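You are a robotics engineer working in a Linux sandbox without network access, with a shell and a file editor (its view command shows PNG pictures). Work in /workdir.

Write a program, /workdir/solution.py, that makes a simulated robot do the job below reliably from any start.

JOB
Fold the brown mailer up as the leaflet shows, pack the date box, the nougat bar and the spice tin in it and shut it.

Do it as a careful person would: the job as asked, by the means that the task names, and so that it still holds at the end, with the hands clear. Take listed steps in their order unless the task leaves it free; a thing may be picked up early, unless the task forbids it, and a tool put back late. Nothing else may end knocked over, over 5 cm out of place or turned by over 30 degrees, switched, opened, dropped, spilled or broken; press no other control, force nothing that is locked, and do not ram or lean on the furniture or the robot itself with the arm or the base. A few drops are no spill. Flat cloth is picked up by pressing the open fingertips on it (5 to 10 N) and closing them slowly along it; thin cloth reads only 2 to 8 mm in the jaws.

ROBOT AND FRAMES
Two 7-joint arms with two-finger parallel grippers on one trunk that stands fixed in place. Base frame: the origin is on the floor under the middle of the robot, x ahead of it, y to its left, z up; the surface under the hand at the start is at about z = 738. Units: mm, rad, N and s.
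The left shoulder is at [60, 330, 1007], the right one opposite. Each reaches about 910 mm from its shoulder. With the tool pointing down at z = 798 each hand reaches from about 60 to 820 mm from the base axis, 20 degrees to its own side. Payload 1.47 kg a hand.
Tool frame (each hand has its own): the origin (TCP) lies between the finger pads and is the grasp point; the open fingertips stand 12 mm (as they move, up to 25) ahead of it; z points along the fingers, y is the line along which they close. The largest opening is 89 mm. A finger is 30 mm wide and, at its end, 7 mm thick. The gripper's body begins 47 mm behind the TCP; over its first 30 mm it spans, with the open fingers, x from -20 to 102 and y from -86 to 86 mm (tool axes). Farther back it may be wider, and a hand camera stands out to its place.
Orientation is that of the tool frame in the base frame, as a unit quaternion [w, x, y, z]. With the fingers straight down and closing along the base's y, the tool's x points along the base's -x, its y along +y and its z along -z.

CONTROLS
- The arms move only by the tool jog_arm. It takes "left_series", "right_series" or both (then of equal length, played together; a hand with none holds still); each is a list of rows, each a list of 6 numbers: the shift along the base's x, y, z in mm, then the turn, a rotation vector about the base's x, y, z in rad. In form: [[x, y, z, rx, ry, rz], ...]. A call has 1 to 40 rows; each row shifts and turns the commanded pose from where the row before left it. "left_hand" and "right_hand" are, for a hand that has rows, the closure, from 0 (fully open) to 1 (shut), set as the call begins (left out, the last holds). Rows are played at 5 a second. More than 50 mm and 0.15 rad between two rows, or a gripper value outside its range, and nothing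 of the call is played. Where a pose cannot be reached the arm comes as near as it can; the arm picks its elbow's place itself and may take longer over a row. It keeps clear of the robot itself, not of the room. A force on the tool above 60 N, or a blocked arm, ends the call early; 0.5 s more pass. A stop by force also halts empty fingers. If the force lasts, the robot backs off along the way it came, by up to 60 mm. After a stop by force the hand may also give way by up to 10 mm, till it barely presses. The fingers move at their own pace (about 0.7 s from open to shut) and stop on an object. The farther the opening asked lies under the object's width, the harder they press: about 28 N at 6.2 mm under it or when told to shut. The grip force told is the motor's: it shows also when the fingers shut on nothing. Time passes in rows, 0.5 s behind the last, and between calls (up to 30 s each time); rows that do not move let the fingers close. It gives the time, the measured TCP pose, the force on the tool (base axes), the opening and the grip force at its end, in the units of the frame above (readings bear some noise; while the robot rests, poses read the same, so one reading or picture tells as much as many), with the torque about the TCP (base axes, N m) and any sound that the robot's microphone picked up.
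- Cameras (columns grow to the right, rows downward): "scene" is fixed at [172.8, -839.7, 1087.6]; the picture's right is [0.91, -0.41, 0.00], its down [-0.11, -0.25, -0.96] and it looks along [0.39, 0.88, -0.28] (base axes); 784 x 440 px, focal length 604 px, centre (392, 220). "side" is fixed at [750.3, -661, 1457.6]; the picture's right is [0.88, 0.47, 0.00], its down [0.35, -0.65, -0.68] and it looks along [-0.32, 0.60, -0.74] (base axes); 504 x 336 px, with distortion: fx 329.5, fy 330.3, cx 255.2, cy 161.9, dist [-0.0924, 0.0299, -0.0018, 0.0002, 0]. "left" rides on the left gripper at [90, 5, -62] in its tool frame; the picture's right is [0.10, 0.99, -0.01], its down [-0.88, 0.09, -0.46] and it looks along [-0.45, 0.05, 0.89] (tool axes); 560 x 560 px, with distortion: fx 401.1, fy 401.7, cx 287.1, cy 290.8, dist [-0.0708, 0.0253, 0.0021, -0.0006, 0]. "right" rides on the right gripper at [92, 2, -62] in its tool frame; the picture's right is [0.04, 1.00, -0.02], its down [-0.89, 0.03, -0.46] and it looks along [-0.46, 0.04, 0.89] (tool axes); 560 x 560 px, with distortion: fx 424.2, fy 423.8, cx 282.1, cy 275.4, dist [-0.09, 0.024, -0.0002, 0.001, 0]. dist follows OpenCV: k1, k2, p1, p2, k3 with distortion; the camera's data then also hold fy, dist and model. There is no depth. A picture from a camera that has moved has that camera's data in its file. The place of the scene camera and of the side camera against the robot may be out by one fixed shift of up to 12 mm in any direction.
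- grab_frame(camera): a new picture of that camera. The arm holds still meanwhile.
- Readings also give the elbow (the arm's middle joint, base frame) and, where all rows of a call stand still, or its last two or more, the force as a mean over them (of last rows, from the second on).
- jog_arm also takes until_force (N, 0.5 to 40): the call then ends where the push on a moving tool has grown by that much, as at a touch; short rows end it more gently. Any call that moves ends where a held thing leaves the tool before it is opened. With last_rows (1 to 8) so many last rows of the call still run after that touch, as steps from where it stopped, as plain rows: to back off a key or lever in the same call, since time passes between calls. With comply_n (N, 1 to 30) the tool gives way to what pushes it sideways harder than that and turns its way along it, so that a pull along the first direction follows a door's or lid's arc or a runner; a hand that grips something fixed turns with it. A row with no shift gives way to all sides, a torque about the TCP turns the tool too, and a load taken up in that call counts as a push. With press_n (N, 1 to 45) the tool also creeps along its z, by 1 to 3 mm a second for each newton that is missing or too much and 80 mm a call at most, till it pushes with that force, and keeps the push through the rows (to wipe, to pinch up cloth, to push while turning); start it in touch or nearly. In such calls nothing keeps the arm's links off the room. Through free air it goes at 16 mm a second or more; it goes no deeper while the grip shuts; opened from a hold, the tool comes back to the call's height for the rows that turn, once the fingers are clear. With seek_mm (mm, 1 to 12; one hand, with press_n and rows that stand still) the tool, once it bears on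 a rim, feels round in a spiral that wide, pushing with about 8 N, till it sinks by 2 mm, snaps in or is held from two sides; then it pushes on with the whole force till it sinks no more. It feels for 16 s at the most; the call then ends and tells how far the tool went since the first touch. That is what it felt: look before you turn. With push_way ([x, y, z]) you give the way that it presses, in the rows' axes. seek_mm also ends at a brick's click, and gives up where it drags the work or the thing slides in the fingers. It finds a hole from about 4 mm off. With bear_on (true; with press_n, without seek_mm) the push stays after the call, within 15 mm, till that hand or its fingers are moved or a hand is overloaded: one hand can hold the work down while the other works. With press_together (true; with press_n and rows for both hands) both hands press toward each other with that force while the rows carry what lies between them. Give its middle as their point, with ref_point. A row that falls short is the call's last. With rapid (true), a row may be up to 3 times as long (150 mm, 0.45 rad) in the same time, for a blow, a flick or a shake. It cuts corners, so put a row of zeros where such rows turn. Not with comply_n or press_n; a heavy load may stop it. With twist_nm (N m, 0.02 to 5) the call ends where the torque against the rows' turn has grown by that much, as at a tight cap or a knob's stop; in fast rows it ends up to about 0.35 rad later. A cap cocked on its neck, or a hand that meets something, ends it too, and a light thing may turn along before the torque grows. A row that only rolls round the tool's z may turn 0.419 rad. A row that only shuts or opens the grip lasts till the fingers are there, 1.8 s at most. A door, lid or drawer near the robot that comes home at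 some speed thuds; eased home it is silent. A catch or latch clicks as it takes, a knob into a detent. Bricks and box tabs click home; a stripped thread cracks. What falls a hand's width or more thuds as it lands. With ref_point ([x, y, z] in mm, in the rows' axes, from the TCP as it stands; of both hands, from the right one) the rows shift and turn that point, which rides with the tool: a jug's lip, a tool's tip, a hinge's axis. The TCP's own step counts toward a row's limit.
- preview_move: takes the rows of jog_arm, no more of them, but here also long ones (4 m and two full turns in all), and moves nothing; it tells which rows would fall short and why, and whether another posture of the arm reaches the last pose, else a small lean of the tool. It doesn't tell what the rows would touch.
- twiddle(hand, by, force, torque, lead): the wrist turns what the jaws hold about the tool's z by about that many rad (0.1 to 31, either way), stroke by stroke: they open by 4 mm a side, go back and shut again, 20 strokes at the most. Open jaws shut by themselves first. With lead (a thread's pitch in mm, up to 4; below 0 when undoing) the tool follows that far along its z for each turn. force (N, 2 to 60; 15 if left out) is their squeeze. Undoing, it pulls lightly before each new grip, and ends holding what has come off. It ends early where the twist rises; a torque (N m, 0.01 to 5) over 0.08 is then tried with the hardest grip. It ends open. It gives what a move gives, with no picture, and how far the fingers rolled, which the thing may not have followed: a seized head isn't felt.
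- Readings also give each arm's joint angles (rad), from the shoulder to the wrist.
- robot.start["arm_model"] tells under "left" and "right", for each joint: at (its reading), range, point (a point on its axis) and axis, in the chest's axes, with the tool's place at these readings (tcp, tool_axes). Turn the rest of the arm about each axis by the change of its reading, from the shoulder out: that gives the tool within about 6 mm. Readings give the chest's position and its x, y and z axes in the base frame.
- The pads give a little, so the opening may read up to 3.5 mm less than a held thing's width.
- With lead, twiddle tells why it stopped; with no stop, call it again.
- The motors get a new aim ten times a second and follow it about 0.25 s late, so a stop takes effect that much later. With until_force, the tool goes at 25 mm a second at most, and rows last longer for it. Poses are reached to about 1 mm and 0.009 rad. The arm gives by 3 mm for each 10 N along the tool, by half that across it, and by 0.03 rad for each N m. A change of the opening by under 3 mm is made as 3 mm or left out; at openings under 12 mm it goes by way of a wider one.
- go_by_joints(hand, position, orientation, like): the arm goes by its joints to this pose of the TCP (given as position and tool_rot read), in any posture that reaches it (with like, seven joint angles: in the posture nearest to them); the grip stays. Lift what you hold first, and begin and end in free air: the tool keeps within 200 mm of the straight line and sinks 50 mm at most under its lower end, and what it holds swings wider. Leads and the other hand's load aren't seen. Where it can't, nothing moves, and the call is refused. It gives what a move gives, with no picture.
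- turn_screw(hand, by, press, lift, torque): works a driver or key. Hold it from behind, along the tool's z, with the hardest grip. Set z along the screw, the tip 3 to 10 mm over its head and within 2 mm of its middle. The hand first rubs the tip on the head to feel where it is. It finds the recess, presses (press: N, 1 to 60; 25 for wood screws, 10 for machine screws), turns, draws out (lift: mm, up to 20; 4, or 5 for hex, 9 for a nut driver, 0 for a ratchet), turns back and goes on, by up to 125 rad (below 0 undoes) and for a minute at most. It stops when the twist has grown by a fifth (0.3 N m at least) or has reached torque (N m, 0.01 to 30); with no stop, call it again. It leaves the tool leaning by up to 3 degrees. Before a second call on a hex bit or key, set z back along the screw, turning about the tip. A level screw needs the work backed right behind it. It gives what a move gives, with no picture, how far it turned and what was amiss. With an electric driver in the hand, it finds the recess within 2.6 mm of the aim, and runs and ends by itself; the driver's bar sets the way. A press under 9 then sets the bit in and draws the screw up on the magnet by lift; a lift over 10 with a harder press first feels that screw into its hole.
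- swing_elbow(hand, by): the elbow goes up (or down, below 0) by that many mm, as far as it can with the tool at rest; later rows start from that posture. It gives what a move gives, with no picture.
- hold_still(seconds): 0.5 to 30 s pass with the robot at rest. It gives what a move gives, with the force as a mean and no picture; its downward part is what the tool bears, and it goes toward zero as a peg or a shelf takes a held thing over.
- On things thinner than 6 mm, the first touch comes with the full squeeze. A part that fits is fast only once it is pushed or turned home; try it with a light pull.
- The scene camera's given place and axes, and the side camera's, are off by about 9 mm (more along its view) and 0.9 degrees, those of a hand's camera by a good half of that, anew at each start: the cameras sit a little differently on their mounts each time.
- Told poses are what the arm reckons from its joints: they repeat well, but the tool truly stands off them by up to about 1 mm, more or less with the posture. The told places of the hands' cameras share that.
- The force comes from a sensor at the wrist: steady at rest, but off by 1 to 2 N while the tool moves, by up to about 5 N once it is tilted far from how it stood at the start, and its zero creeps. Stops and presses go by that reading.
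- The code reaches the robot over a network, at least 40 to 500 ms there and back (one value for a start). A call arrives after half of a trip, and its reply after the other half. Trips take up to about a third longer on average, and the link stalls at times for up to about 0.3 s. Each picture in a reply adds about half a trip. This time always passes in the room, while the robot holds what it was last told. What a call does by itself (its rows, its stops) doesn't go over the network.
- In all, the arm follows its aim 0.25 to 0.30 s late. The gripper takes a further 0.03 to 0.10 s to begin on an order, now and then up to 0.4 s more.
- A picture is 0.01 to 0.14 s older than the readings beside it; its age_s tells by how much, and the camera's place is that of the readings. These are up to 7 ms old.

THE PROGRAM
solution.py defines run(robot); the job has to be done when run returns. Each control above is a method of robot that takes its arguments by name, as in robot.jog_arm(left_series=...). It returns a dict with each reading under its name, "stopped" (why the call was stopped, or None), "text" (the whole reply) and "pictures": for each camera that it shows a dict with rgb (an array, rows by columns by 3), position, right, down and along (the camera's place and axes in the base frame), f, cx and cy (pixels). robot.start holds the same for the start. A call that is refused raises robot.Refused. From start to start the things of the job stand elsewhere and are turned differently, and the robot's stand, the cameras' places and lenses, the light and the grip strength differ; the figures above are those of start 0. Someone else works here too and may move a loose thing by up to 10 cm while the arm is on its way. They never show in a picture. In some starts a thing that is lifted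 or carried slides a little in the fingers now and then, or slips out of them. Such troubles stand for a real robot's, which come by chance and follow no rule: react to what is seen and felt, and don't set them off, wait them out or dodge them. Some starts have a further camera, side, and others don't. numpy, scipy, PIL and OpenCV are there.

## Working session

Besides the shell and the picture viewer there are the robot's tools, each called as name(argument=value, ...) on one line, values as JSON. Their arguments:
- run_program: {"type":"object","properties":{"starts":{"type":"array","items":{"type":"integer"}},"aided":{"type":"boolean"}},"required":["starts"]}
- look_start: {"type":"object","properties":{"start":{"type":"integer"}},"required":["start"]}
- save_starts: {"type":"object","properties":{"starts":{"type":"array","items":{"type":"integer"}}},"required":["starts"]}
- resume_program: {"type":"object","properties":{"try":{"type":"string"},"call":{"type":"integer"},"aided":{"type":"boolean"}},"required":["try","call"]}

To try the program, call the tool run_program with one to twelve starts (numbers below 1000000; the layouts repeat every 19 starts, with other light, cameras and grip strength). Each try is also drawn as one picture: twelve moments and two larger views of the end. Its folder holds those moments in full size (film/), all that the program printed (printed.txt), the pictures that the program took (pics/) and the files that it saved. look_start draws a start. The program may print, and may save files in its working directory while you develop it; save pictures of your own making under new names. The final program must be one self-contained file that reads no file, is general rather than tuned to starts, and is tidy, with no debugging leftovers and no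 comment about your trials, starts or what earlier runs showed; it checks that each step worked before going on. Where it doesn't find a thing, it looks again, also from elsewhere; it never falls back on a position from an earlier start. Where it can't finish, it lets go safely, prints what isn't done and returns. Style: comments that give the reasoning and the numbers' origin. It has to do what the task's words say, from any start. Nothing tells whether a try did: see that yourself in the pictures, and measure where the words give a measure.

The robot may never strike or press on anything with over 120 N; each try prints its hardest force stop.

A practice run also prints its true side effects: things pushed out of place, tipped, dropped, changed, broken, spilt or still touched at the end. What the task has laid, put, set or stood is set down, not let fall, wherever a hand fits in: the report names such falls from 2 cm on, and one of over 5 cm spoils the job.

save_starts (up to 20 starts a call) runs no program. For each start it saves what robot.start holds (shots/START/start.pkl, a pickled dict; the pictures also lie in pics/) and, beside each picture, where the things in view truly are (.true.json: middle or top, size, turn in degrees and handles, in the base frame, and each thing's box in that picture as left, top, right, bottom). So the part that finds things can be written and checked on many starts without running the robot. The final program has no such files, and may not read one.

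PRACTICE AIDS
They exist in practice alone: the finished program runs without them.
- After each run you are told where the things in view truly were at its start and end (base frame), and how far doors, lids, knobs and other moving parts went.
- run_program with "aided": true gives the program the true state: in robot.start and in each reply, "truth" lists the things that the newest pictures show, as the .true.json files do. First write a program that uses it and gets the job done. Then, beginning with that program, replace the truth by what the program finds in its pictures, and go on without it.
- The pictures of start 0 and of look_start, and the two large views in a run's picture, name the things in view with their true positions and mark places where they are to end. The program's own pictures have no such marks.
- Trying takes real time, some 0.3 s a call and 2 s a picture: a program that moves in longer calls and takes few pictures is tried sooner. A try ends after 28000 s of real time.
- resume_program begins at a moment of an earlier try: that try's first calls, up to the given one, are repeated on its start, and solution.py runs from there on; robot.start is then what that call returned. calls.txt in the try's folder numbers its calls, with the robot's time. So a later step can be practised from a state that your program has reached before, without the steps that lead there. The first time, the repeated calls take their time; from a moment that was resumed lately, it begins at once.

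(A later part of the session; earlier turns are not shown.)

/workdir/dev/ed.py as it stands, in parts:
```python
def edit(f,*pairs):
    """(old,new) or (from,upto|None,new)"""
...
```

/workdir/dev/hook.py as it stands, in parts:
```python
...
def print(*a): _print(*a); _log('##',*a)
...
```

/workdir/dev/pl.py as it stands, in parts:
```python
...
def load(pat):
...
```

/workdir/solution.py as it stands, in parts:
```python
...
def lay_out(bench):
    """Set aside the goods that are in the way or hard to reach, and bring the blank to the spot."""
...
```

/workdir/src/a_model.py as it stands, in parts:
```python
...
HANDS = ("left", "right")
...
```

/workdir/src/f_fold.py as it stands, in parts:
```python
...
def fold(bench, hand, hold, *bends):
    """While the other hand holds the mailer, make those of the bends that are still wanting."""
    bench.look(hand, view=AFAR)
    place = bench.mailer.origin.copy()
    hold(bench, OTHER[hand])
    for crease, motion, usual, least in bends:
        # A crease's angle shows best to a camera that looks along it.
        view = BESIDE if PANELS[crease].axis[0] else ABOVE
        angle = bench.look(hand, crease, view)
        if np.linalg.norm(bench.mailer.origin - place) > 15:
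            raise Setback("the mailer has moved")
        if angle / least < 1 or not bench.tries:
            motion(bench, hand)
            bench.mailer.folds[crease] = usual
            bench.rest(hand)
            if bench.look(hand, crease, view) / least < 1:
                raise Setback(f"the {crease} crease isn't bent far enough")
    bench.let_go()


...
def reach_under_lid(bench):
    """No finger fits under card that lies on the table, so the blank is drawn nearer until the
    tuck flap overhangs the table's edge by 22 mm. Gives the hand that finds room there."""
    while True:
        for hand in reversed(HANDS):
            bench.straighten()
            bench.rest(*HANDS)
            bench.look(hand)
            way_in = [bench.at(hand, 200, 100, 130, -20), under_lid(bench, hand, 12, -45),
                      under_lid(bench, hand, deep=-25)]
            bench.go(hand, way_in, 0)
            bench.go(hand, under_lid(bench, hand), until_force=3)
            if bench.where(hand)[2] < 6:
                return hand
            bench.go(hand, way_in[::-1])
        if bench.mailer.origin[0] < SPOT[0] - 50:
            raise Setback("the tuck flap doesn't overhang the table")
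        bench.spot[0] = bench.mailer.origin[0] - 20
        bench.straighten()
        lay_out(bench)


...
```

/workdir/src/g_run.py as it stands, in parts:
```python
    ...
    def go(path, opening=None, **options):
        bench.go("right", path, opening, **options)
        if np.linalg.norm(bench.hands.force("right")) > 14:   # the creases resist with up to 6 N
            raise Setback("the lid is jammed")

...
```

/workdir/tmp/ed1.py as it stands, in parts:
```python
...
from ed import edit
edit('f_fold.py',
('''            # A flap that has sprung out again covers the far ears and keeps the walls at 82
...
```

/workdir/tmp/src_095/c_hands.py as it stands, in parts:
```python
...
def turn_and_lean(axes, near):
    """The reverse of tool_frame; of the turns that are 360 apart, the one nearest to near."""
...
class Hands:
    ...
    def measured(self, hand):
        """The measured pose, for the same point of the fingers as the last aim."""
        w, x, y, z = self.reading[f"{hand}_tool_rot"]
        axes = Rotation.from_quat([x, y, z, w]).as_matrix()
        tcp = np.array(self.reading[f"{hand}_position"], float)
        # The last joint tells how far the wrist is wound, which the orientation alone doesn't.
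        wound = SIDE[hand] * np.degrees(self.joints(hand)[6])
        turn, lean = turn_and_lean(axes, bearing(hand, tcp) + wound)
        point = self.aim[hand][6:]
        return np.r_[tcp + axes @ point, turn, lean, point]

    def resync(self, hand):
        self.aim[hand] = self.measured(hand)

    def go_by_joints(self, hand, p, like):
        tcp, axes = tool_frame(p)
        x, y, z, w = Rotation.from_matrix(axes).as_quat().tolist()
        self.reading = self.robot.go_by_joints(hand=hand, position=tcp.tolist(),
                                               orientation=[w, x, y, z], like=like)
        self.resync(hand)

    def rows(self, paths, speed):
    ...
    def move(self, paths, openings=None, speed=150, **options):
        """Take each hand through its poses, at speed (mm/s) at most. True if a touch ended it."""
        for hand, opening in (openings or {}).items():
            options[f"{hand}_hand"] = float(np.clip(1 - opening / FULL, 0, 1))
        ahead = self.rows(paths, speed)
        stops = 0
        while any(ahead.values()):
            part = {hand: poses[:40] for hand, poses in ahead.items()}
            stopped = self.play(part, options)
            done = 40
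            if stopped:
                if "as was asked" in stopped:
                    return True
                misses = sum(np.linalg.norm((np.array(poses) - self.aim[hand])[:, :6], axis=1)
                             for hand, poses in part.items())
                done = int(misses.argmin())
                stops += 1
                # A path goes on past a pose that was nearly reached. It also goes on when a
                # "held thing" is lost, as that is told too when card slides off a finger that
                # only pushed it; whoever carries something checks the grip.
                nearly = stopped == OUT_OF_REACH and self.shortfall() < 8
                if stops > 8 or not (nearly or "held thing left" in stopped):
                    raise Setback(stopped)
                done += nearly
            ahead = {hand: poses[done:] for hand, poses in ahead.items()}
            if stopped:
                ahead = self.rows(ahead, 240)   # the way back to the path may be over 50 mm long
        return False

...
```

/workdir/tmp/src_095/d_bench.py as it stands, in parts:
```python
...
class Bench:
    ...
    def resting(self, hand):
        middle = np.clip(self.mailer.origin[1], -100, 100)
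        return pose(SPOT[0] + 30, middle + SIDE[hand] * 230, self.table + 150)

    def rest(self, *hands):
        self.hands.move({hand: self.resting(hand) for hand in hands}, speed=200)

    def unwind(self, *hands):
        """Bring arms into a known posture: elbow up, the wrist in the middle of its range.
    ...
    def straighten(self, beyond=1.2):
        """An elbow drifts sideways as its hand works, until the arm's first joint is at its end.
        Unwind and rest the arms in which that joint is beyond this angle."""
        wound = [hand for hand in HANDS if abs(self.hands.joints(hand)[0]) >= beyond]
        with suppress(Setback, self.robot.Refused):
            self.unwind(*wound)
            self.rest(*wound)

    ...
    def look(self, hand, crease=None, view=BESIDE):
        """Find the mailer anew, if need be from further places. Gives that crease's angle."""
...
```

```bash
cd /workdir && grep -E "OOR|^##|reach_under_lid:[0-9]+ " runs/096*/log.txt | cut -c1-230 | head -14
```

```text
 227 reach_under_lid:1178 t437 R[-104.6 269.1 17.6]F[1 0 0]w0.0/22 
 228 reach_under_lid:1179 t440 R[-74.9 268.5 -31.2]F[1 0 0]w0.0/23 
 233 lift_lid:1199/look t458 L[18.8 4.5 6.9]F[-5 1 30]w90.0/2.6 R[-211.6 -50.4 186.1]F[0 -1 0]w88.8/0 right hand OOR: row 3 (row 3: joint 6, 7 at its end (1 is at the shoulder); short by 3.0 mm and 0.035 rad)
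 234 lift_lid:1199/look t459 L[18.8 4.5 6.9]F[-4 1 31]w90.0/2.1 R[-211.4 -49.0 186.7]F[-0 -1 0]w88.8/0.1 right hand OOR: row 1 (row 1: joint 6, 7 at its end (1 is at the shoulder); short by 8.0 mm and 0.07 rad)
## Setback while trying to lift the lid's edge: a pose is out of reach
 238 unwind:662/lift t468 R[-230.0 -66.2 277.6]F[-0 -0 0]w88.8/0 right hand OOR: row 5 (row 5: joint 6, 7 at its end (1 is at the shoulder); short by 19.0 mm and 0.0 rad)
 246 reach_under_lid:1178 t494 R[-104.6 269.1 16.2]F[1 -0 0]w0.0/22 
 247 reach_under_lid:1179 t497 R[-74.7 269.2 -32.0]F[1 -0 0]w0.0/23 
 252 lift_lid:1199/look t515 L[18.4 5.9 7.1]F[-4 3 31]w89.6/1.6 R[-210.8 -50.8 185.9]F[-0 -0 -0]w88.8/0.1 right hand OOR: row 3 (row 3: joint 6, 7 at its end (1 is at the shoulder); short by 3.0 mm and 0.035 rad)
 253 lift_lid:1199/look t516 L[18.4 5.9 7.1]F[-4 3 31]w89.6/1.8 R[-211.0 -49.5 185.9]F[0 -0 -0]w88.8/0.1 right hand OOR: row 1 (row 1: joint 6, 7 at its end (1 is at the shoulder); short by 8.0 mm and 0.087 rad)
## Setback while trying to lift the lid's edge: a pose is out of reach
 259 unwind:662/lift t530 R[-230.7 -67.5 279.0]F[0 -0 0]w88.8/0 right hand OOR: row 5 (row 5: joint 6, 7 at its end (1 is at the shoulder); short by 19.0 mm and 0.0 rad)
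 265 reach_under_lid:1178 t549 R[-103.8 269.7 17.3]F[1 -0 0]w0.0/23 
 266 reach_under_lid:1179 t552 R[-73.9 269.8 -31.1]F[0 0 0]w0.0/23 
```

```bash
cd /workdir && dev/st 096 3 2 140 | tail -14 | cut -c1-140; python - <<'E'
import pickle,numpy as np,glob
P=pickle.load(open(glob.glob('/workdir/runs/096*/pics.pkl')[0],'rb'))
for p in P[:6]: print(p['n'],p['who'],np.round(p['reading']['right_joint angles'],1))
S=pickle.load(open(glob.glob('/workdir/shots/*/start.pkl')[0],'rb'))
m=S['arm_model']['right']; print([np.round(j['range'],1).tolist() for j in (m['joints'] if 'joints' in m else m)])
E
```

```text
 265 reach_under_lid:1178 t549 R[-103.8 269.7 17.3]F[1 -0 0]w0.0/23 
 266 reach_under_lid:1179 t552 R[-73.9 269.8 -31.1]F[0 0 0]w0.0/23 
 267 hold_down:1153 t557 L[17.5 0.7 13.5]F[-0 0 0]w88.8/0 
 268 hold_down:1155/bear_down t558 L[19.0 4.4 7.5]F[-3 1 28]w89.6/1.6 
 269 lift_lid:1194 t565 L[19.2 5.1 7.2]F[-4 3 33]w90.0/2.1 R[-156.4 216.1 101.3]F[1 0 -0]w0.0/22 
 270 lift_lid:1198/rest t569 L[19.2 5.2 7.1]F[-4 3 33]w90.0/1.7 R[-230.2 -68.5 149.4]F[0 -0 0]w0.0/23 
 271 lift_lid:1199/look t572 L[19.3 5.2 7.1]F[-4 3 32]w90.0/1.4 R[-148.8 0.0 256.7]F[0 -0 0]w88.8/0.1 
@272 look [481.5 0.2 742.3 90.1]  sh[0.54 0.58 0.54 0.58 0.16 0.21] B=20
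 273 ease_off:589 t574 L[19.6 3.8 7.9]F[-1 2 8]w89.6/0.7 
 274 free:746/lift t576 L[21.2 5.2 94.1]F[-0 1 0]w88.8/0.1 
 275 let_go:761 t581 L[229.5 -68.5 162.5]F[-0 0 0]w88.8/0.1 R[-229.1 -68.2 161.2]F[0 -0 -0]w88.8/0 
 276 unwind:662/lift t583 R[-229.7 -67.8 351.5]F[0 -0 0]w88.8/0 
 277 go_by_joints:498 t587 R[-330.6 -37.7 352.5]F[0 -0 0]w88.8/0 
 278 straighten:672/rest t589 R[-230.2 -68.5 162.3]F[0 -0 0]w88.8/0 
226 reach_under_lid:1175/look [ 0.3 -0.1  0.1  2.   0.   1.2  2. ]
245 reach_under_lid:1175/look [ 0.4 -0.1  0.   2.   0.   1.2  2. ]
264 reach_under_lid:1175/look [ 0.5 -0.1 -0.1  2.  -0.   1.2  2. ]
272 lift_lid:1199/look [ 2.2  0.2 -1.9  2.   0.2  1.2  1.8]
280 lift_front:1219/look [ 0.2 -0.1  0.1  2.1  0.   1.2  1.8]
294 lift_front:1234/look [ 0.1 -0.1  0.3  2.   0.   1.2  2. ]Traceback (most recent call last):
  File "<stdin>", line 5, in <module>
TypeError: string indices must be integers, not 'str'
```

```bash
cd /workdir && cat > tmp/e.py <<'E'
import sys; sys.path.insert(0,'dev')
from ed import edit
edit('f_fold.py',
('''            bench.straighten()
            bench.rest(*HANDS)
''','''            bench.rest(*HANDS)
'''),
('''            bench.go(hand, way_in[::-1])
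''','''            bench.go(hand, way_in[::-1] + [bench.resting(hand)])
            bench.unwind(hand)
'''),
('''        bench.straighten()
        lay_out(bench)
''','''        lay_out(bench)
'''),
('''    bench.rest(hand)
    if bench.look(hand, "back") < 11:''','''    bench.rest(hand)
    bench.unwind(hand)   # so near its shoulder, the arm has had to twist itself
    if bench.look(hand, "back") < 11:'''))
edit('c_hands.py',
('''        """The measured pose, for the same point of the fingers as the last aim."""''',
 '''        """The measured pose, for the same point of the fingers as the aim and turned like it."""'''),
('''        # The last joint tells how far''','''        point = self.aim[hand][6:]
''','''        turn, lean = turn_and_lean(axes, self.aim[hand][3])
'''),
('''orientation=[w, x, y, z], like=like)
''','''orientation=[w, x, y, z], like=like)
        self.aim[hand] = p
'''),
('''            if stopped:
                self.resync(hand)
''','''            if stopped:
                self.aim[hand] = poses[len(poses) // 2]   # less than a half turn from where it is
                self.resync(hand)
'''))
E
python tmp/e.py; grep -n "where(" src/*.py | cut -c1-150; grep -n "measured(" src/*.py | cut -c1-120
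```

```text
src/a_model.py:152:        across *= np.where(np.einsum("nij,nj,ni->n", turn, outward, across) < 0, -1, 1)[:, None]
src/b_vision.py:45:        self.foreign = (tint.real < np.where(bright, 0.3, 0.1)) | (np.abs(tint.imag) > 0.45)
src/b_vision.py:58:        gain = np.where(r < 1.5, gain, 10.0)   # the lens model holds only within the view
src/b_vision.py:120:    return np.where(seen & (card > 0.1) & (card - ground > 0.24), found, np.nan)
src/d_bench.py:41:    def where(self, hand):
src/e_goods.py:107:    if bench.go(hand, grip, good.width + 26, until_force=4) and bench.where(hand)[2] > 15:
src/e_goods.py:296:            level[hand] = bench.where(hand)[2] - 0.4
src/e_goods.py:317:    bench.mailer.origin[2] += bench.where(hand)[2] - CARD
src/f_fold.py:58:            if bench.where(hand)[2] < 6:
src/f_fold.py:224:    if bench.where(hand)[2] > RIM:
src/f_fold.py:239:        if bench.where(hand)[2] < RIM:   # it stays down, as it could take the loose mailer along
src/g_run.py:32:    if bench.go(hand, fingers(-37, 15, 8, 0), until_force=5) and bench.where(hand)[2] > 19:
src/g_run.py:159:    down = bench.where("right")[2] < RIM + 2
src/c_hands.py:81:    def measured(self, hand):
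src/c_hands.py:91:        self.aim[hand] = self.measured(hand)
src/d_bench.py:43:        return self.mailer.from_base(self.hands.measured(hand)[:3]) * (SIDE[hand], 1, 1)
src/d_bench.py:155:            _, y, z = self.hands.measured(hand)[:3] - rest[:3]
src/e_goods.py:126:    if bench.hands.measured(hand)[2] > place[2] + highest:
src/g_run.py:45:    tcp, axes = tool_frame(bench.hands.measured(hand))
```

```bash
cd /workdir && awk 'length>100' src/*.py | head; cp -r src tmp/src_097; dev/mk; wc -l solution.py; cat dev/mk | head -40
```

```text
1909 solution.py
#!/usr/bin/env python3
"""mk [final] | mk [first=N] [last=N] [tries=N] [run=026_start3] [extra=file]"""
import sys,glob,json,os
os.chdir('/workdir'); s=''.join(open(f).read() for f in sorted(glob.glob('src/*.py')))
if sys.argv[1:]!=['final']:
    o=dict(a.split('=') for a in sys.argv[1:]); d={k:int(v) for k,v in o.items() if k in('first','last','tries')}
    if 'spy' in o: d['spy']=o['spy'].split(',')
    if 'run' in o: d.update(json.load(open(sorted(glob.glob('runs/'+o['run']+'*'))[0]+'/states.json'))[o['first']]); print('resume at call',d['call'])
    s+='\n_DEV=%r\n'%d+open('dev/hook.py').read()
    if 'extra' in o: s+=open(o['extra']).read()
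open('solution.py','w').write(s); compile(s,'solution.py','exec')
```

run_program(starts=[162,153,160,166,163,155,159,152,170,165])

```text
start 162: the program ran to its end; ended at 1516 s after 758 calls; force stops 2, the hardest at 102 N; side effects: none; picture: runs/097_start162/film.png
truly, at the start (base frame, mm): brown mailer middle [449.0, -32.0, 744.0], turned 169.0 degrees; date box middle [589.0, -384.0, 751.0], turned 119.0 degrees; brown mailer inside top [448.0, -36.0, 745.0], turned 169.0 degrees; nougat bar middle [487.0, 230.0, 751.0], turned 127.0 degrees; spice tin middle [440.0, -409.0, 752.0], turned -105.0 degrees; brown mailer front wall middle [466.0, 51.0, 744.0], turned to 0.0 degrees (shut 90.0, open 0.0); brown mailer left lid wing middle [514.0, -219.0, 744.0], turned to 0.0 degrees (shut 90.0, open 0.0); brown mailer right front ear middle [356.0, 72.0, 744.0], turned to -0.0 degrees (shut 90.0, open 0.0); brown mailer left front ear middle [576.0, 28.0, 744.0], turned to -0.0 degrees (shut 90.0, open 0.0); brown mailer tuck flap middle [400.0, -277.0, 744.0], turned to -0.0 degrees (shut 90.0, open 0.0); brown mailer right outer wall middle [331.0, -9.0, 744.0], turned to -0.0 degrees (shut 90.0, open 0.0); brown mailer left outer wall middle [567.0, -56.0, 744.0], turned to -0.0 degrees (shut 90.0, open 0.0); brown mailer back wall middle [432.0, -116.0, 744.0], turned to -0.0 degrees (shut 90.0, open 0.0); brown mailer lid middle [415.0, -199.0, 744.0], turned to -0.0 degrees (shut 90.0, open 0.0); brown mailer right wall top middle [300.0, -2.0, 744.0], turned to -0.0 degrees (shut 90.0, open 0.0); brown mailer left wall top middle [598.0, -63.0, 744.0], turned to 0.0 degrees (shut 90.0, open 0.0)
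truly, at the end (base frame, mm): brown mailer middle [491.0, 2.0, 744.0], turned 90.0 degrees; date box middle [463.0, 0.0, 754.0], turned 89.0 degrees; brown mailer inside top [487.0, 2.0, 745.0], turned 90.0 degrees; nougat bar middle [512.0, 2.0, 754.0], turned 90.0 degrees; spice tin middle [480.0, -1.0, 773.0], turned -104.0 degrees; brown mailer left wall top middle [491.0, -86.0, 802.0], turned to 89.1 degrees (shut 90.0, open 0.0); brown mailer right wall top middle [491.0, 90.0, 802.0], turned to 88.3 degrees (shut 90.0, open 0.0); brown mailer left front ear middle [523.0, -86.0, 772.0], turned to 89.5 degrees (shut 90.0, open 0.0); brown mailer right front ear middle [523.0, 90.0, 772.0], turned to 89.5 degrees (shut 90.0, open 0.0); brown mailer left outer wall middle [491.0, -89.0, 773.0], turned to 89.5 degrees (shut 90.0, open 0.0); brown mailer right outer wall middle [491.0, 93.0, 773.0], turned to 89.5 degrees (shut 90.0, open 0.0); brown mailer left inner wall middle [491.0, -82.0, 774.0], turned to 90.2 degrees (shut 90.0, open 0.0); brown mailer left lid wing middle [490.0, -78.0, 778.0], turned to 89.9 degrees (shut 90.0, open 0.0); brown mailer right lid wing middle [491.0, 81.0, 778.0], turned to 90.3 degrees (shut 90.0, open 0.0); brown mailer left back ear middle [460.0, -86.0, 771.0], turned to 89.5 degrees (shut 90.0, open 0.0); brown mailer lid middle [491.0, 2.0, 800.0], turned to 91.4 degrees (shut 90.0, open 0.0)
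truly, parts that move: brown mailer front wall turns from 90 (shut) to 0 (open) degrees: 0 at the start, 0 to 121.2 on the way, 89.3 at the end; brown mailer left lid wing turns from 90 (shut) to 0 (open) degrees: 0 at the start, 0 to 151.7 on the way, 89.9 at the end; brown mailer right front ear turns from 90 (shut) to 0 (open) degrees: -0 at the start, -0.4 to 153.1 on the way, 89.5 at the end; brown mailer left front ear turns from 90 (shut) to 0 (open) degrees: -0 at the start, -0.6 to 157.4 on the way, 89.5 at the end; brown mailer tuck flap turns from 90 (shut) to 0 (open) degrees: -0 at the start, -0 to 111.3 on the way, 88.1 at the end; brown mailer right outer wall turns from 90 (shut) to 0 (open) degrees: -0 at the start, -0.2 to 90.4 on the way, 89.5 at the end; brown mailer left outer wall turns from 90 (shut) to 0 (open) degrees: -0 at the start, -0 to 90.4 on the way, 89.5 at the end; brown mailer back wall turns from 90 (shut) to 0 (open) degrees: -0 at the start, -0 to 129.7 on the way, 91 at the end
Setback while trying to lift the lid's edge: stopped in row 2 (right hand): the force on the tool passed its limit at 60 N (the readings are from after the stop); the commanded pose is now the measured one
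Setback while trying to lift the lid's edge: stopped in row 2 (right hand): the force on the tool passed its limit at 102 N (the readings are from after the stop); the commanded pose is now the measured one
The mailer is folded, packed and shut.

start 153: the program ran to its end; ended at 1658 s after 856 calls; force stops 0; side effects: none; picture: runs/097_start153/film.png
truly, at the start (base frame, mm): brown mailer middle [469.0, 206.0, 747.0], turned -30.0 degrees; date box middle [834.0, -16.0, 754.0], turned -46.0 degrees; brown mailer inside top [471.0, 209.0, 748.0], turned -30.0 degrees; nougat bar middle [423.0, 543.0, 754.0], turned 79.0 degrees; spice tin middle [584.0, -13.0, 754.0], turned -34.0 degrees; brown mailer right front ear middle [525.0, 77.0, 747.0], turned to -0.0 degrees (shut 90.0, open 0.0); brown mailer right wall top middle [602.0, 130.0, 747.0], turned to 0.0 degrees (shut 90.0, open 0.0); brown mailer right inner wall middle [629.0, 115.0, 747.0], turned to 0.0 degrees (shut 90.0, open 0.0); brown mailer right outer wall middle [573.0, 146.0, 747.0], turned to -0.0 degrees (shut 90.0, open 0.0); brown mailer front wall middle [427.0, 131.0, 747.0], turned to 0.0 degrees (shut 90.0, open 0.0); brown mailer left lid wing middle [466.0, 403.0, 747.0], turned to 0.0 degrees (shut 90.0, open 0.0); brown mailer left back ear middle [413.0, 334.0, 747.0], turned to 0.0 degrees (shut 90.0, open 0.0); brown mailer lid middle [553.0, 353.0, 747.0], turned to -0.0 degrees (shut 90.0, open 0.0); brown mailer back wall middle [511.0, 280.0, 747.0], turned to -0.0 degrees (shut 90.0, open 0.0); brown mailer left outer wall middle [365.0, 265.0, 747.0], turned to -0.0 degrees (shut 90.0, open 0.0); brown mailer left wall top middle [337.0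, 281.0, 747.0], turned to -0.0 degrees (shut 90.0, open 0.0)
truly, at the end (base frame, mm): brown mailer middle [509.0, 4.0, 747.0], turned 88.0 degrees; date box middle [477.0, 2.0, 757.0], turned -91.0 degrees; brown mailer inside top [505.0, 5.0, 748.0], turned 88.0 degrees; nougat bar middle [526.0, 5.0, 757.0], turned 88.0 degrees; spice tin middle [497.0, 4.0, 775.0], turned -20.0 degrees; brown mailer right wall top middle [511.0, 92.0, 805.0], turned to 85.1 degrees (shut 90.0, open 0.0); brown mailer left wall top middle [506.0, -83.0, 805.0], turned to 89.7 degrees (shut 90.0, open 0.0); brown mailer left front ear middle [538.0, -84.0, 775.0], turned to 89.5 degrees (shut 90.0, open 0.0); brown mailer right outer wall middle [511.0, 95.0, 776.0], turned to 89.5 degrees (shut 90.0, open 0.0); brown mailer right front ear middle [543.0, 91.0, 775.0], turned to 89.5 degrees (shut 90.0, open 0.0); brown mailer left outer wall middle [506.0, -87.0, 776.0], turned to 89.5 degrees (shut 90.0, open 0.0); brown mailer right inner wall middle [511.0, 88.0, 777.0], turned to 94.2 degrees (shut 90.0, open 0.0); brown mailer right lid wing middle [510.0, 84.0, 781.0], turned to 90.0 degrees (shut 90.0, open 0.0); brown mailer left inner wall middle [506.0, -79.0, 776.0], turned to 89.6 degrees (shut 90.0, open 0.0); brown mailer left lid wing middle [506.0, -75.0, 781.0], turned to 90.5 degrees (shut 90.0, open 0.0); brown mailer right back ear middle [480.0, 93.0, 774.0], turned to 89.5 degrees (shut 90.0, open 0.0)
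truly, parts that move: brown mailer right front ear turns from 90 (shut) to 0 (open) degrees: -0 at the start, -0.5 to 153.2 on the way, 89.5 at the end; brown mailer right wall top turns from 90 (shut) to 0 (open) degrees: 0 at the start, -0.3 to 93 on the way, 85.1 at the end; brown mailer right inner wall turns from 90 (shut) to 0 (open) degrees: 0 at the start, 0 to 110.3 on the way, 94.2 at the end; brown mailer right outer wall turns from 90 (shut) to 0 (open) degrees: -0 at the start, -0.8 to 90 on the way, 89.5 at the end; brown mailer front wall turns from 90 (shut) to 0 (open) degrees: 0 at the start, 0 to 126.1 on the way, 89.3 at the end; brown mailer left lid wing turns from 90 (shut) to 0 (open) degrees: 0 at the start, 0 to 153.1 on the way, 90.5 at the end; brown mailer left back ear turns from 90 (shut) to 0 (open) degrees: 0 at the start, 0 to 150.2 on the way, 89.5 at the end; brown mailer lid turns from 90 (shut) to 0 (open) degrees: -0 at the start, -68.2 to 91.3 on the way, 91.3 at the end
The mailer is folded, packed and shut.

start 160: the program ran to its end; ended at 1338 s after 656 calls; force stops 0; side effects: none; picture: runs/097_start160/film.png
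truly, at the start (base frame, mm): brown mailer middle [482.0, -111.0, 735.0], turned -39.0 degrees; date box middle [416.0, 316.0, 743.0], turned 2.0 degrees; brown mailer inside top [485.0, -108.0, 737.0], turned -39.0 degrees; nougat bar middle [715.0, -334.0, 742.0], turned -105.0 degrees; spice tin middle [360.0, -269.0, 743.0], turned -64.0 degrees; brown mailer left back ear middle [448.0, 25.0, 735.0], turned to 0.0 degrees (shut 90.0, open 0.0); brown mailer left lid wing middle [512.0, 85.0, 735.0], turned to 0.0 degrees (shut 90.0, open 0.0); brown mailer left wall top middle [364.0, -15.0, 735.0], turned to 0.0 degrees (shut 90.0, open 0.0); brown mailer left outer wall middle [389.0, -35.0, 735.0], turned to -0.0 degrees (shut 90.0, open 0.0); brown mailer left inner wall middle [339.0, 5.0, 735.0], turned to 0.0 degrees (shut 90.0, open 0.0); brown mailer lid middle [589.0, 20.0, 735.0], turned to -0.0 degrees (shut 90.0, open 0.0); brown mailer back wall middle [536.0, -45.0, 735.0], turned to -0.0 degrees (shut 90.0, open 0.0); brown mailer tuck flap middle [640.0, 82.0, 735.0], turned to -0.0 degrees (shut 90.0, open 0.0); brown mailer left front ear middle [342.0, -106.0, 735.0], turned to -0.0 degrees (shut 90.0, open 0.0); brown mailer right front ear middle [516.0, -247.0, 735.0], turned to -0.0 degrees (shut 90.0, open 0.0); brown mailer right lid wing middle [668.0, -43.0, 735.0], turned to 0.0 degrees (shut 90.0, open 0.0)
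truly, at the end (base frame, mm): brown mailer middle [505.0, 13.0, 735.0], turned 92.0 degrees; date box middle [479.0, 14.0, 746.0], turned 92.0 degrees; brown mailer inside top [501.0, 12.0, 737.0], turned 92.0 degrees; nougat bar middle [524.0, 16.0, 745.0], turned -88.0 degrees; spice tin middle [494.0, 13.0, 764.0], turned -62.0 degrees; brown mailer left wall top middle [507.0, -75.0, 793.0], turned to 88.8 degrees (shut 90.0, open 0.0); brown mailer right wall top middle [502.0, 100.0, 793.0], turned to 90.6 degrees (shut 90.0, open 0.0); brown mailer left front ear middle [539.0, -74.0, 763.0], turned to 89.5 degrees (shut 90.0, open 0.0); brown mailer left outer wall middle [507.0, -78.0, 764.0], turned to 89.5 degrees (shut 90.0, open 0.0); brown mailer right front ear middle [534.0, 101.0, 763.0], turned to 89.5 degrees (shut 90.0, open 0.0); brown mailer right outer wall middle [502.0, 104.0, 764.0], turned to 89.5 degrees (shut 90.0, open 0.0); brown mailer left inner wall middle [507.0, -71.0, 765.0], turned to 90.5 degrees (shut 90.0, open 0.0); brown mailer left lid wing middle [506.0, -67.0, 770.0], turned to 90.2 degrees (shut 90.0, open 0.0); brown mailer right inner wall middle [502.0, 96.0, 765.0], turned to 88.7 degrees (shut 90.0, open 0.0); brown mailer right lid wing middle [502.0, 92.0, 770.0], turned to 91.2 degrees (shut 90.0, open 0.0); brown mailer left back ear middle [476.0, -76.0, 762.0], turned to 89.5 degrees (shut 90.0, open 0.0)
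truly, parts that move: brown mailer left back ear turns from 90 (shut) to 0 (open) degrees: 0 at the start, 0 to 150.6 on the way, 89.5 at the end; brown mailer left lid wing turns from 90 (shut) to 0 (open) degrees: 0 at the start, -0.2 to 152 on the way, 90.2 at the end; brown mailer left wall top turns from 90 (shut) to 0 (open) degrees: 0 at the start, -0.3 to 98 on the way, 88.8 at the end; brown mailer left outer wall turns from 90 (shut) to 0 (open) degrees: -0 at the start, -0 to 90.2 on the way, 89.5 at the end; brown mailer left inner wall turns from 90 (shut) to 0 (open) degrees: 0 at the start, 0 to 109.5 on the way, 90.5 at the end; brown mailer lid turns from 90 (shut) to 0 (open) degrees: -0 at the start, -71.9 to 91.3 on the way, 91.2 at the end; brown mailer back wall turns from 90 (shut) to 0 (open) degrees: -0 at the start, -0 to 131.2 on the way, 91.1 at the end; brown mailer tuck flap turns from 90 (shut) to 0 (open) degrees: -0 at the start, -0 to 118.9 on the way, 88.3 at the end
The mailer is folded, packed and shut.

start 166: the program ran to its end; ended at 1671 s after 836 calls; force stops 2, the hardest at 103 N; side effects: none; picture: runs/097_start166/film.png
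truly, at the start (base frame, mm): brown mailer middle [456.0, -60.0, 751.0], turned 12.0 degrees; date box middle [467.0, -348.0, 758.0], turned -21.0 degrees; brown mailer inside top [455.0, -56.0, 752.0], turned 12.0 degrees; nougat bar middle [509.0, 308.0, 757.0], turned 8.0 degrees; spice tin middle [317.0, -236.0, 758.0], turned -60.0 degrees; brown mailer lid middle [421.0, 106.0, 751.0], turned to -0.0 degrees (shut 90.0, open 0.0); brown mailer tuck flap middle [404.0, 184.0, 751.0], turned to -0.0 degrees (shut 90.0, open 0.0); brown mailer right lid wing middle [519.0, 128.0, 751.0], turned to 0.0 degrees (shut 90.0, open 0.0); brown mailer back wall middle [438.0, 24.0, 751.0], turned to -0.0 degrees (shut 90.0, open 0.0); brown mailer left lid wing middle [322.0, 85.0, 751.0], turned to 0.0 degrees (shut 90.0, open 0.0); brown mailer right back ear middle [548.0, 46.0, 751.0], turned to 0.0 degrees (shut 90.0, open 0.0); brown mailer left front ear middle [364.0, -166.0, 751.0], turned to -0.0 degrees (shut 90.0, open 0.0); brown mailer front wall middle [474.0, -143.0, 751.0], turned to 0.0 degrees (shut 90.0, open 0.0); brown mailer left back ear middle [329.0, -1.0, 751.0], turned to 0.0 degrees (shut 90.0, open 0.0); brown mailer right outer wall middle [574.0, -35.0, 751.0], turned to -0.0 degrees (shut 90.0, open 0.0); brown mailer right wall top middle [605.0, -28.0, 751.0], turned to 0.0 degrees (shut 90.0, open 0.0)
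truly, at the end (base frame, mm): brown mailer middle [560.0, 44.0, 751.0], turned 137.0 degrees; date box middle [540.0, 20.0, 761.0], turned -43.0 degrees; brown mailer inside top [557.0, 41.0, 752.0], turned 137.0 degrees; nougat bar middle [572.0, 54.0, 760.0], turned 135.0 degrees; spice tin middle [539.0, 39.0, 779.0], turned -67.0 degrees; brown mailer left lid wing middle [604.0, -45.0, 863.0], turned to 49.3 degrees (shut 90.0, open 0.0); brown mailer lid middle [525.0, 7.0, 864.0], turned to 3.6 degrees (shut 90.0, open 0.0); brown mailer right front ear middle [517.0, 127.0, 779.0], turned to 89.5 degrees (shut 90.0, open 0.0); brown mailer right wall top middle [495.0, 104.0, 809.0], turned to 94.4 degrees (shut 90.0, open 0.0); brown mailer tuck flap middle [543.0, 27.0, 930.0], turned to 56.4 degrees (shut 90.0, open 0.0); brown mailer left back ear middle [603.0, -38.0, 778.0], turned to 89.5 degrees (shut 90.0, open 0.0); brown mailer right lid wing middle [482.0, 76.0, 863.0], turned to 91.5 degrees (shut 90.0, open 0.0); brown mailer left wall top middle [624.0, -15.0, 809.0], turned to 95.0 degrees (shut 90.0, open 0.0); brown mailer right outer wall middle [493.0, 106.0, 780.0], turned to 89.5 degrees (shut 90.0, open 0.0); brown mailer right inner wall middle [498.0, 101.0, 780.0], turned to 84.9 degrees (shut 90.0, open 0.0); brown mailer left outer wall middle [626.0, -18.0, 780.0], turned to 89.5 degrees (shut 90.0, open 0.0)
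truly, parts that move: brown mailer lid turns from 90 (shut) to 0 (open) degrees: -0 at the start, -71.4 to 30.7 on the way, 3.6 at the end; brown mailer tuck flap turns from 90 (shut) to 0 (open) degrees: -0 at the start, -0 to 111.7 on the way, 56.4 at the end; brown mailer right lid wing turns from 90 (shut) to 0 (open) degrees: 0 at the start, 0 to 154.3 on the way, 91.5 at the end; brown mailer back wall turns from 90 (shut) to 0 (open) degrees: -0 at the start, -0 to 131.8 on the way, 91.1 at the end; brown mailer left lid wing turns from 90 (shut) to 0 (open) degrees: 0 at the start, 0 to 151.9 on the way, 49.3 at the end; brown mailer right back ear turns from 90 (shut) to 0 (open) degrees: 0 at the start, 0 to 149.4 on the way, 89.5 at the end; brown mailer left front ear turns from 90 (shut) to 0 (open) degrees: -0 at the start, -0.8 to 154 on the way, 89.5 at the end; brown mailer front wall turns from 90 (shut) to 0 (open) degrees: 0 at the start, 0 to 129.5 on the way, 89.5 at the end
Setback while trying to lift the lid's edge: stopped in row 2 (right hand): the force on the tool passed its limit at 103 N (the readings are from after the stop); the commanded pose is now the measured one
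Setback while trying to lift the lid's edge: stopped in row 2 (right hand): the force on the tool passed its limit at 60 N (the readings are from after the stop); the commanded pose is now the measured one
Setback while trying to pack the spice tin: the good slipped out of the fingers
Setback while trying to shut the lid: the lid is jammed
Setback while trying to shut the lid: the lid is jammed
Setback while trying to shut the lid: stopped in row 30 (left hand): the arm was blocked (forearm on something outside); the commanded pose is now the measured one
Setback while trying to shut the lid: a pose is out of reach
Not done: shut the lid

start 163: the program ran to its end; ended at 1563 s after 801 calls; force stops 0; side effects: none; picture: runs/097_start163/film.png
truly, at the start (base frame, mm): brown mailer middle [479.0, 86.0, 740.0], turned -98.0 degrees; date box middle [677.0, 269.0, 747.0], turned -31.0 degrees; brown mailer inside top [483.0, 85.0, 741.0], turned -98.0 degrees; nougat bar middle [535.0, -165.0, 747.0], turned -145.0 degrees; spice tin middle [422.0, -286.0, 747.0], turned -60.0 degrees; brown mailer right inner wall middle [455.0, -97.0, 740.0], turned to 0.0 degrees (shut 90.0, open 0.0); brown mailer left outer wall middle [495.0, 205.0, 740.0], turned to -0.0 degrees (shut 90.0, open 0.0); brown mailer left wall top middle [500.0, 237.0, 740.0], turned to 0.0 degrees (shut 90.0, open 0.0); brown mailer right wall top middle [459.0, -65.0, 740.0], turned to 0.0 degrees (shut 90.0, open 0.0); brown mailer left inner wall middle [504.0, 269.0, 740.0], turned to 0.0 degrees (shut 90.0, open 0.0); brown mailer left back ear middle [578.0, 186.0, 740.0], turned to 0.0 degrees (shut 90.0, open 0.0); brown mailer right outer wall middle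 [463.0, -33.0, 740.0], turned to -0.0 degrees (shut 90.0, open 0.0); brown mailer left front ear middle [411.0, 209.0, 740.0], turned to -0.0 degrees (shut 90.0, open 0.0); brown mailer right front ear middle [381.0, -14.0, 740.0], turned to -0.0 degrees (shut 90.0, open 0.0); brown mailer right back ear middle [548.0, -37.0, 740.0], turned to 0.0 degrees (shut 90.0, open 0.0); brown mailer back wall middle [564.0, 75.0, 740.0], turned to -0.0 degrees (shut 90.0, open 0.0)
truly, at the end (base frame, mm): brown mailer middle [507.0, 7.0, 740.0], turned 91.0 degrees; date box middle [479.0, 3.0, 750.0], turned -88.0 degrees; brown mailer inside top [503.0, 7.0, 741.0], turned 91.0 degrees; nougat bar middle [528.0, 10.0, 750.0], turned -89.0 degrees; spice tin middle [497.0, 7.0, 768.0], turned -133.0 degrees; brown mailer left wall top middle [509.0, -81.0, 798.0], turned to 90.4 degrees (shut 90.0, open 0.0); brown mailer right wall top middle [506.0, 95.0, 798.0], turned to 89.4 degrees (shut 90.0, open 0.0); brown mailer right front ear middle [537.0, 95.0, 768.0], turned to 89.5 degrees (shut 90.0, open 0.0); brown mailer left front ear middle [541.0, -80.0, 768.0], turned to 89.5 degrees (shut 90.0, open 0.0); brown mailer left outer wall middle [510.0, -84.0, 769.0], turned to 89.5 degrees (shut 90.0, open 0.0); brown mailer right outer wall middle [505.0, 98.0, 769.0], turned to 89.5 degrees (shut 90.0, open 0.0); brown mailer left inner wall middle [509.0, -77.0, 769.0], turned to 88.9 degrees (shut 90.0, open 0.0); brown mailer left lid wing middle [509.0, -72.0, 774.0], turned to 91.2 degrees (shut 90.0, open 0.0); brown mailer right lid wing middle [505.0, 86.0, 774.0], turned to 90.1 degrees (shut 90.0, open 0.0); brown mailer right inner wall middle [506.0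, 91.0, 769.0], turned to 89.8 degrees (shut 90.0, open 0.0); brown mailer left back ear middle [478.0, -81.0, 767.0], turned to 89.5 degrees (shut 90.0, open 0.0)
truly, parts that move: brown mailer right inner wall turns from 90 (shut) to 0 (open) degrees: 0 at the start, 0 to 108.5 on the way, 89.8 at the end; brown mailer left outer wall turns from 90 (shut) to 0 (open) degrees: -0 at the start, -0 to 90.4 on the way, 89.5 at the end; brown mailer left wall top turns from 90 (shut) to 0 (open) degrees: 0 at the start, -0.3 to 99.2 on the way, 90.4 at the end; brown mailer right wall top turns from 90 (shut) to 0 (open) degrees: 0 at the start, -0.3 to 98.7 on the way, 89.4 at the end; brown mailer left inner wall turns from 90 (shut) to 0 (open) degrees: 0 at the start, 0 to 108.7 on the way, 88.9 at the end; brown mailer left back ear turns from 90 (shut) to 0 (open) degrees: 0 at the start, 0 to 151.9 on the way, 89.5 at the end; brown mailer right outer wall turns from 90 (shut) to 0 (open) degrees: -0 at the start, -0.5 to 90.4 on the way, 89.5 at the end; brown mailer left front ear turns from 90 (shut) to 0 (open) degrees: -0 at the start, -0.2 to 157.4 on the way, 89.5 at the end
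The mailer is folded, packed and shut.

start 155: the program ran to its end; ended at 1390 s after 745 calls; force stops 0; side effects: none; picture: runs/097_start155/film.png
truly, at the start (base frame, mm): brown mailer middle [509.0, -17.0, 738.0], turned 79.0 degrees; date box middle [660.0, -303.0, 746.0], turned -171.0 degrees; brown mailer inside top [505.0, -16.0, 740.0], turned 79.0 degrees; nougat bar middle [598.0, 267.0, 745.0], turned 155.0 degrees; spice tin middle [515.0, -311.0, 746.0], turned -100.0 degrees; brown mailer left inner wall middle [473.0, -198.0, 738.0], turned to 0.0 degrees (shut 90.0, open 0.0); brown mailer left front ear middle [569.0, -144.0, 738.0], turned to -0.0 degrees (shut 90.0, open 0.0); brown mailer left wall top middle [479.0, -166.0, 738.0], turned to 0.0 degrees (shut 90.0, open 0.0); brown mailer left outer wall middle [485.0, -135.0, 738.0], turned to -0.0 degrees (shut 90.0, open 0.0); brown mailer right back ear middle [449.0, 110.0, 738.0], turned to -0.0 degrees (shut 90.0, open 0.0); brown mailer right lid wing middle [362.0, 115.0, 738.0], turned to 0.0 degrees (shut 90.0, open 0.0); brown mailer right wall top middle [539.0, 132.0, 738.0], turned to 0.0 degrees (shut 90.0, open 0.0); brown mailer right inner wall middle [545.0, 163.0, 738.0], turned to 0.0 degrees (shut 90.0, open 0.0); brown mailer right outer wall middle [533.0, 101.0, 738.0], turned to -0.0 degrees (shut 90.0, open 0.0); brown mailer left back ear middle [404.0, -111.0, 738.0], turned to 0.0 degrees (shut 90.0, open 0.0); brown mailer back wall middle [425.0, 0.0, 738.0], turned to -0.0 degrees (shut 90.0, open 0.0)
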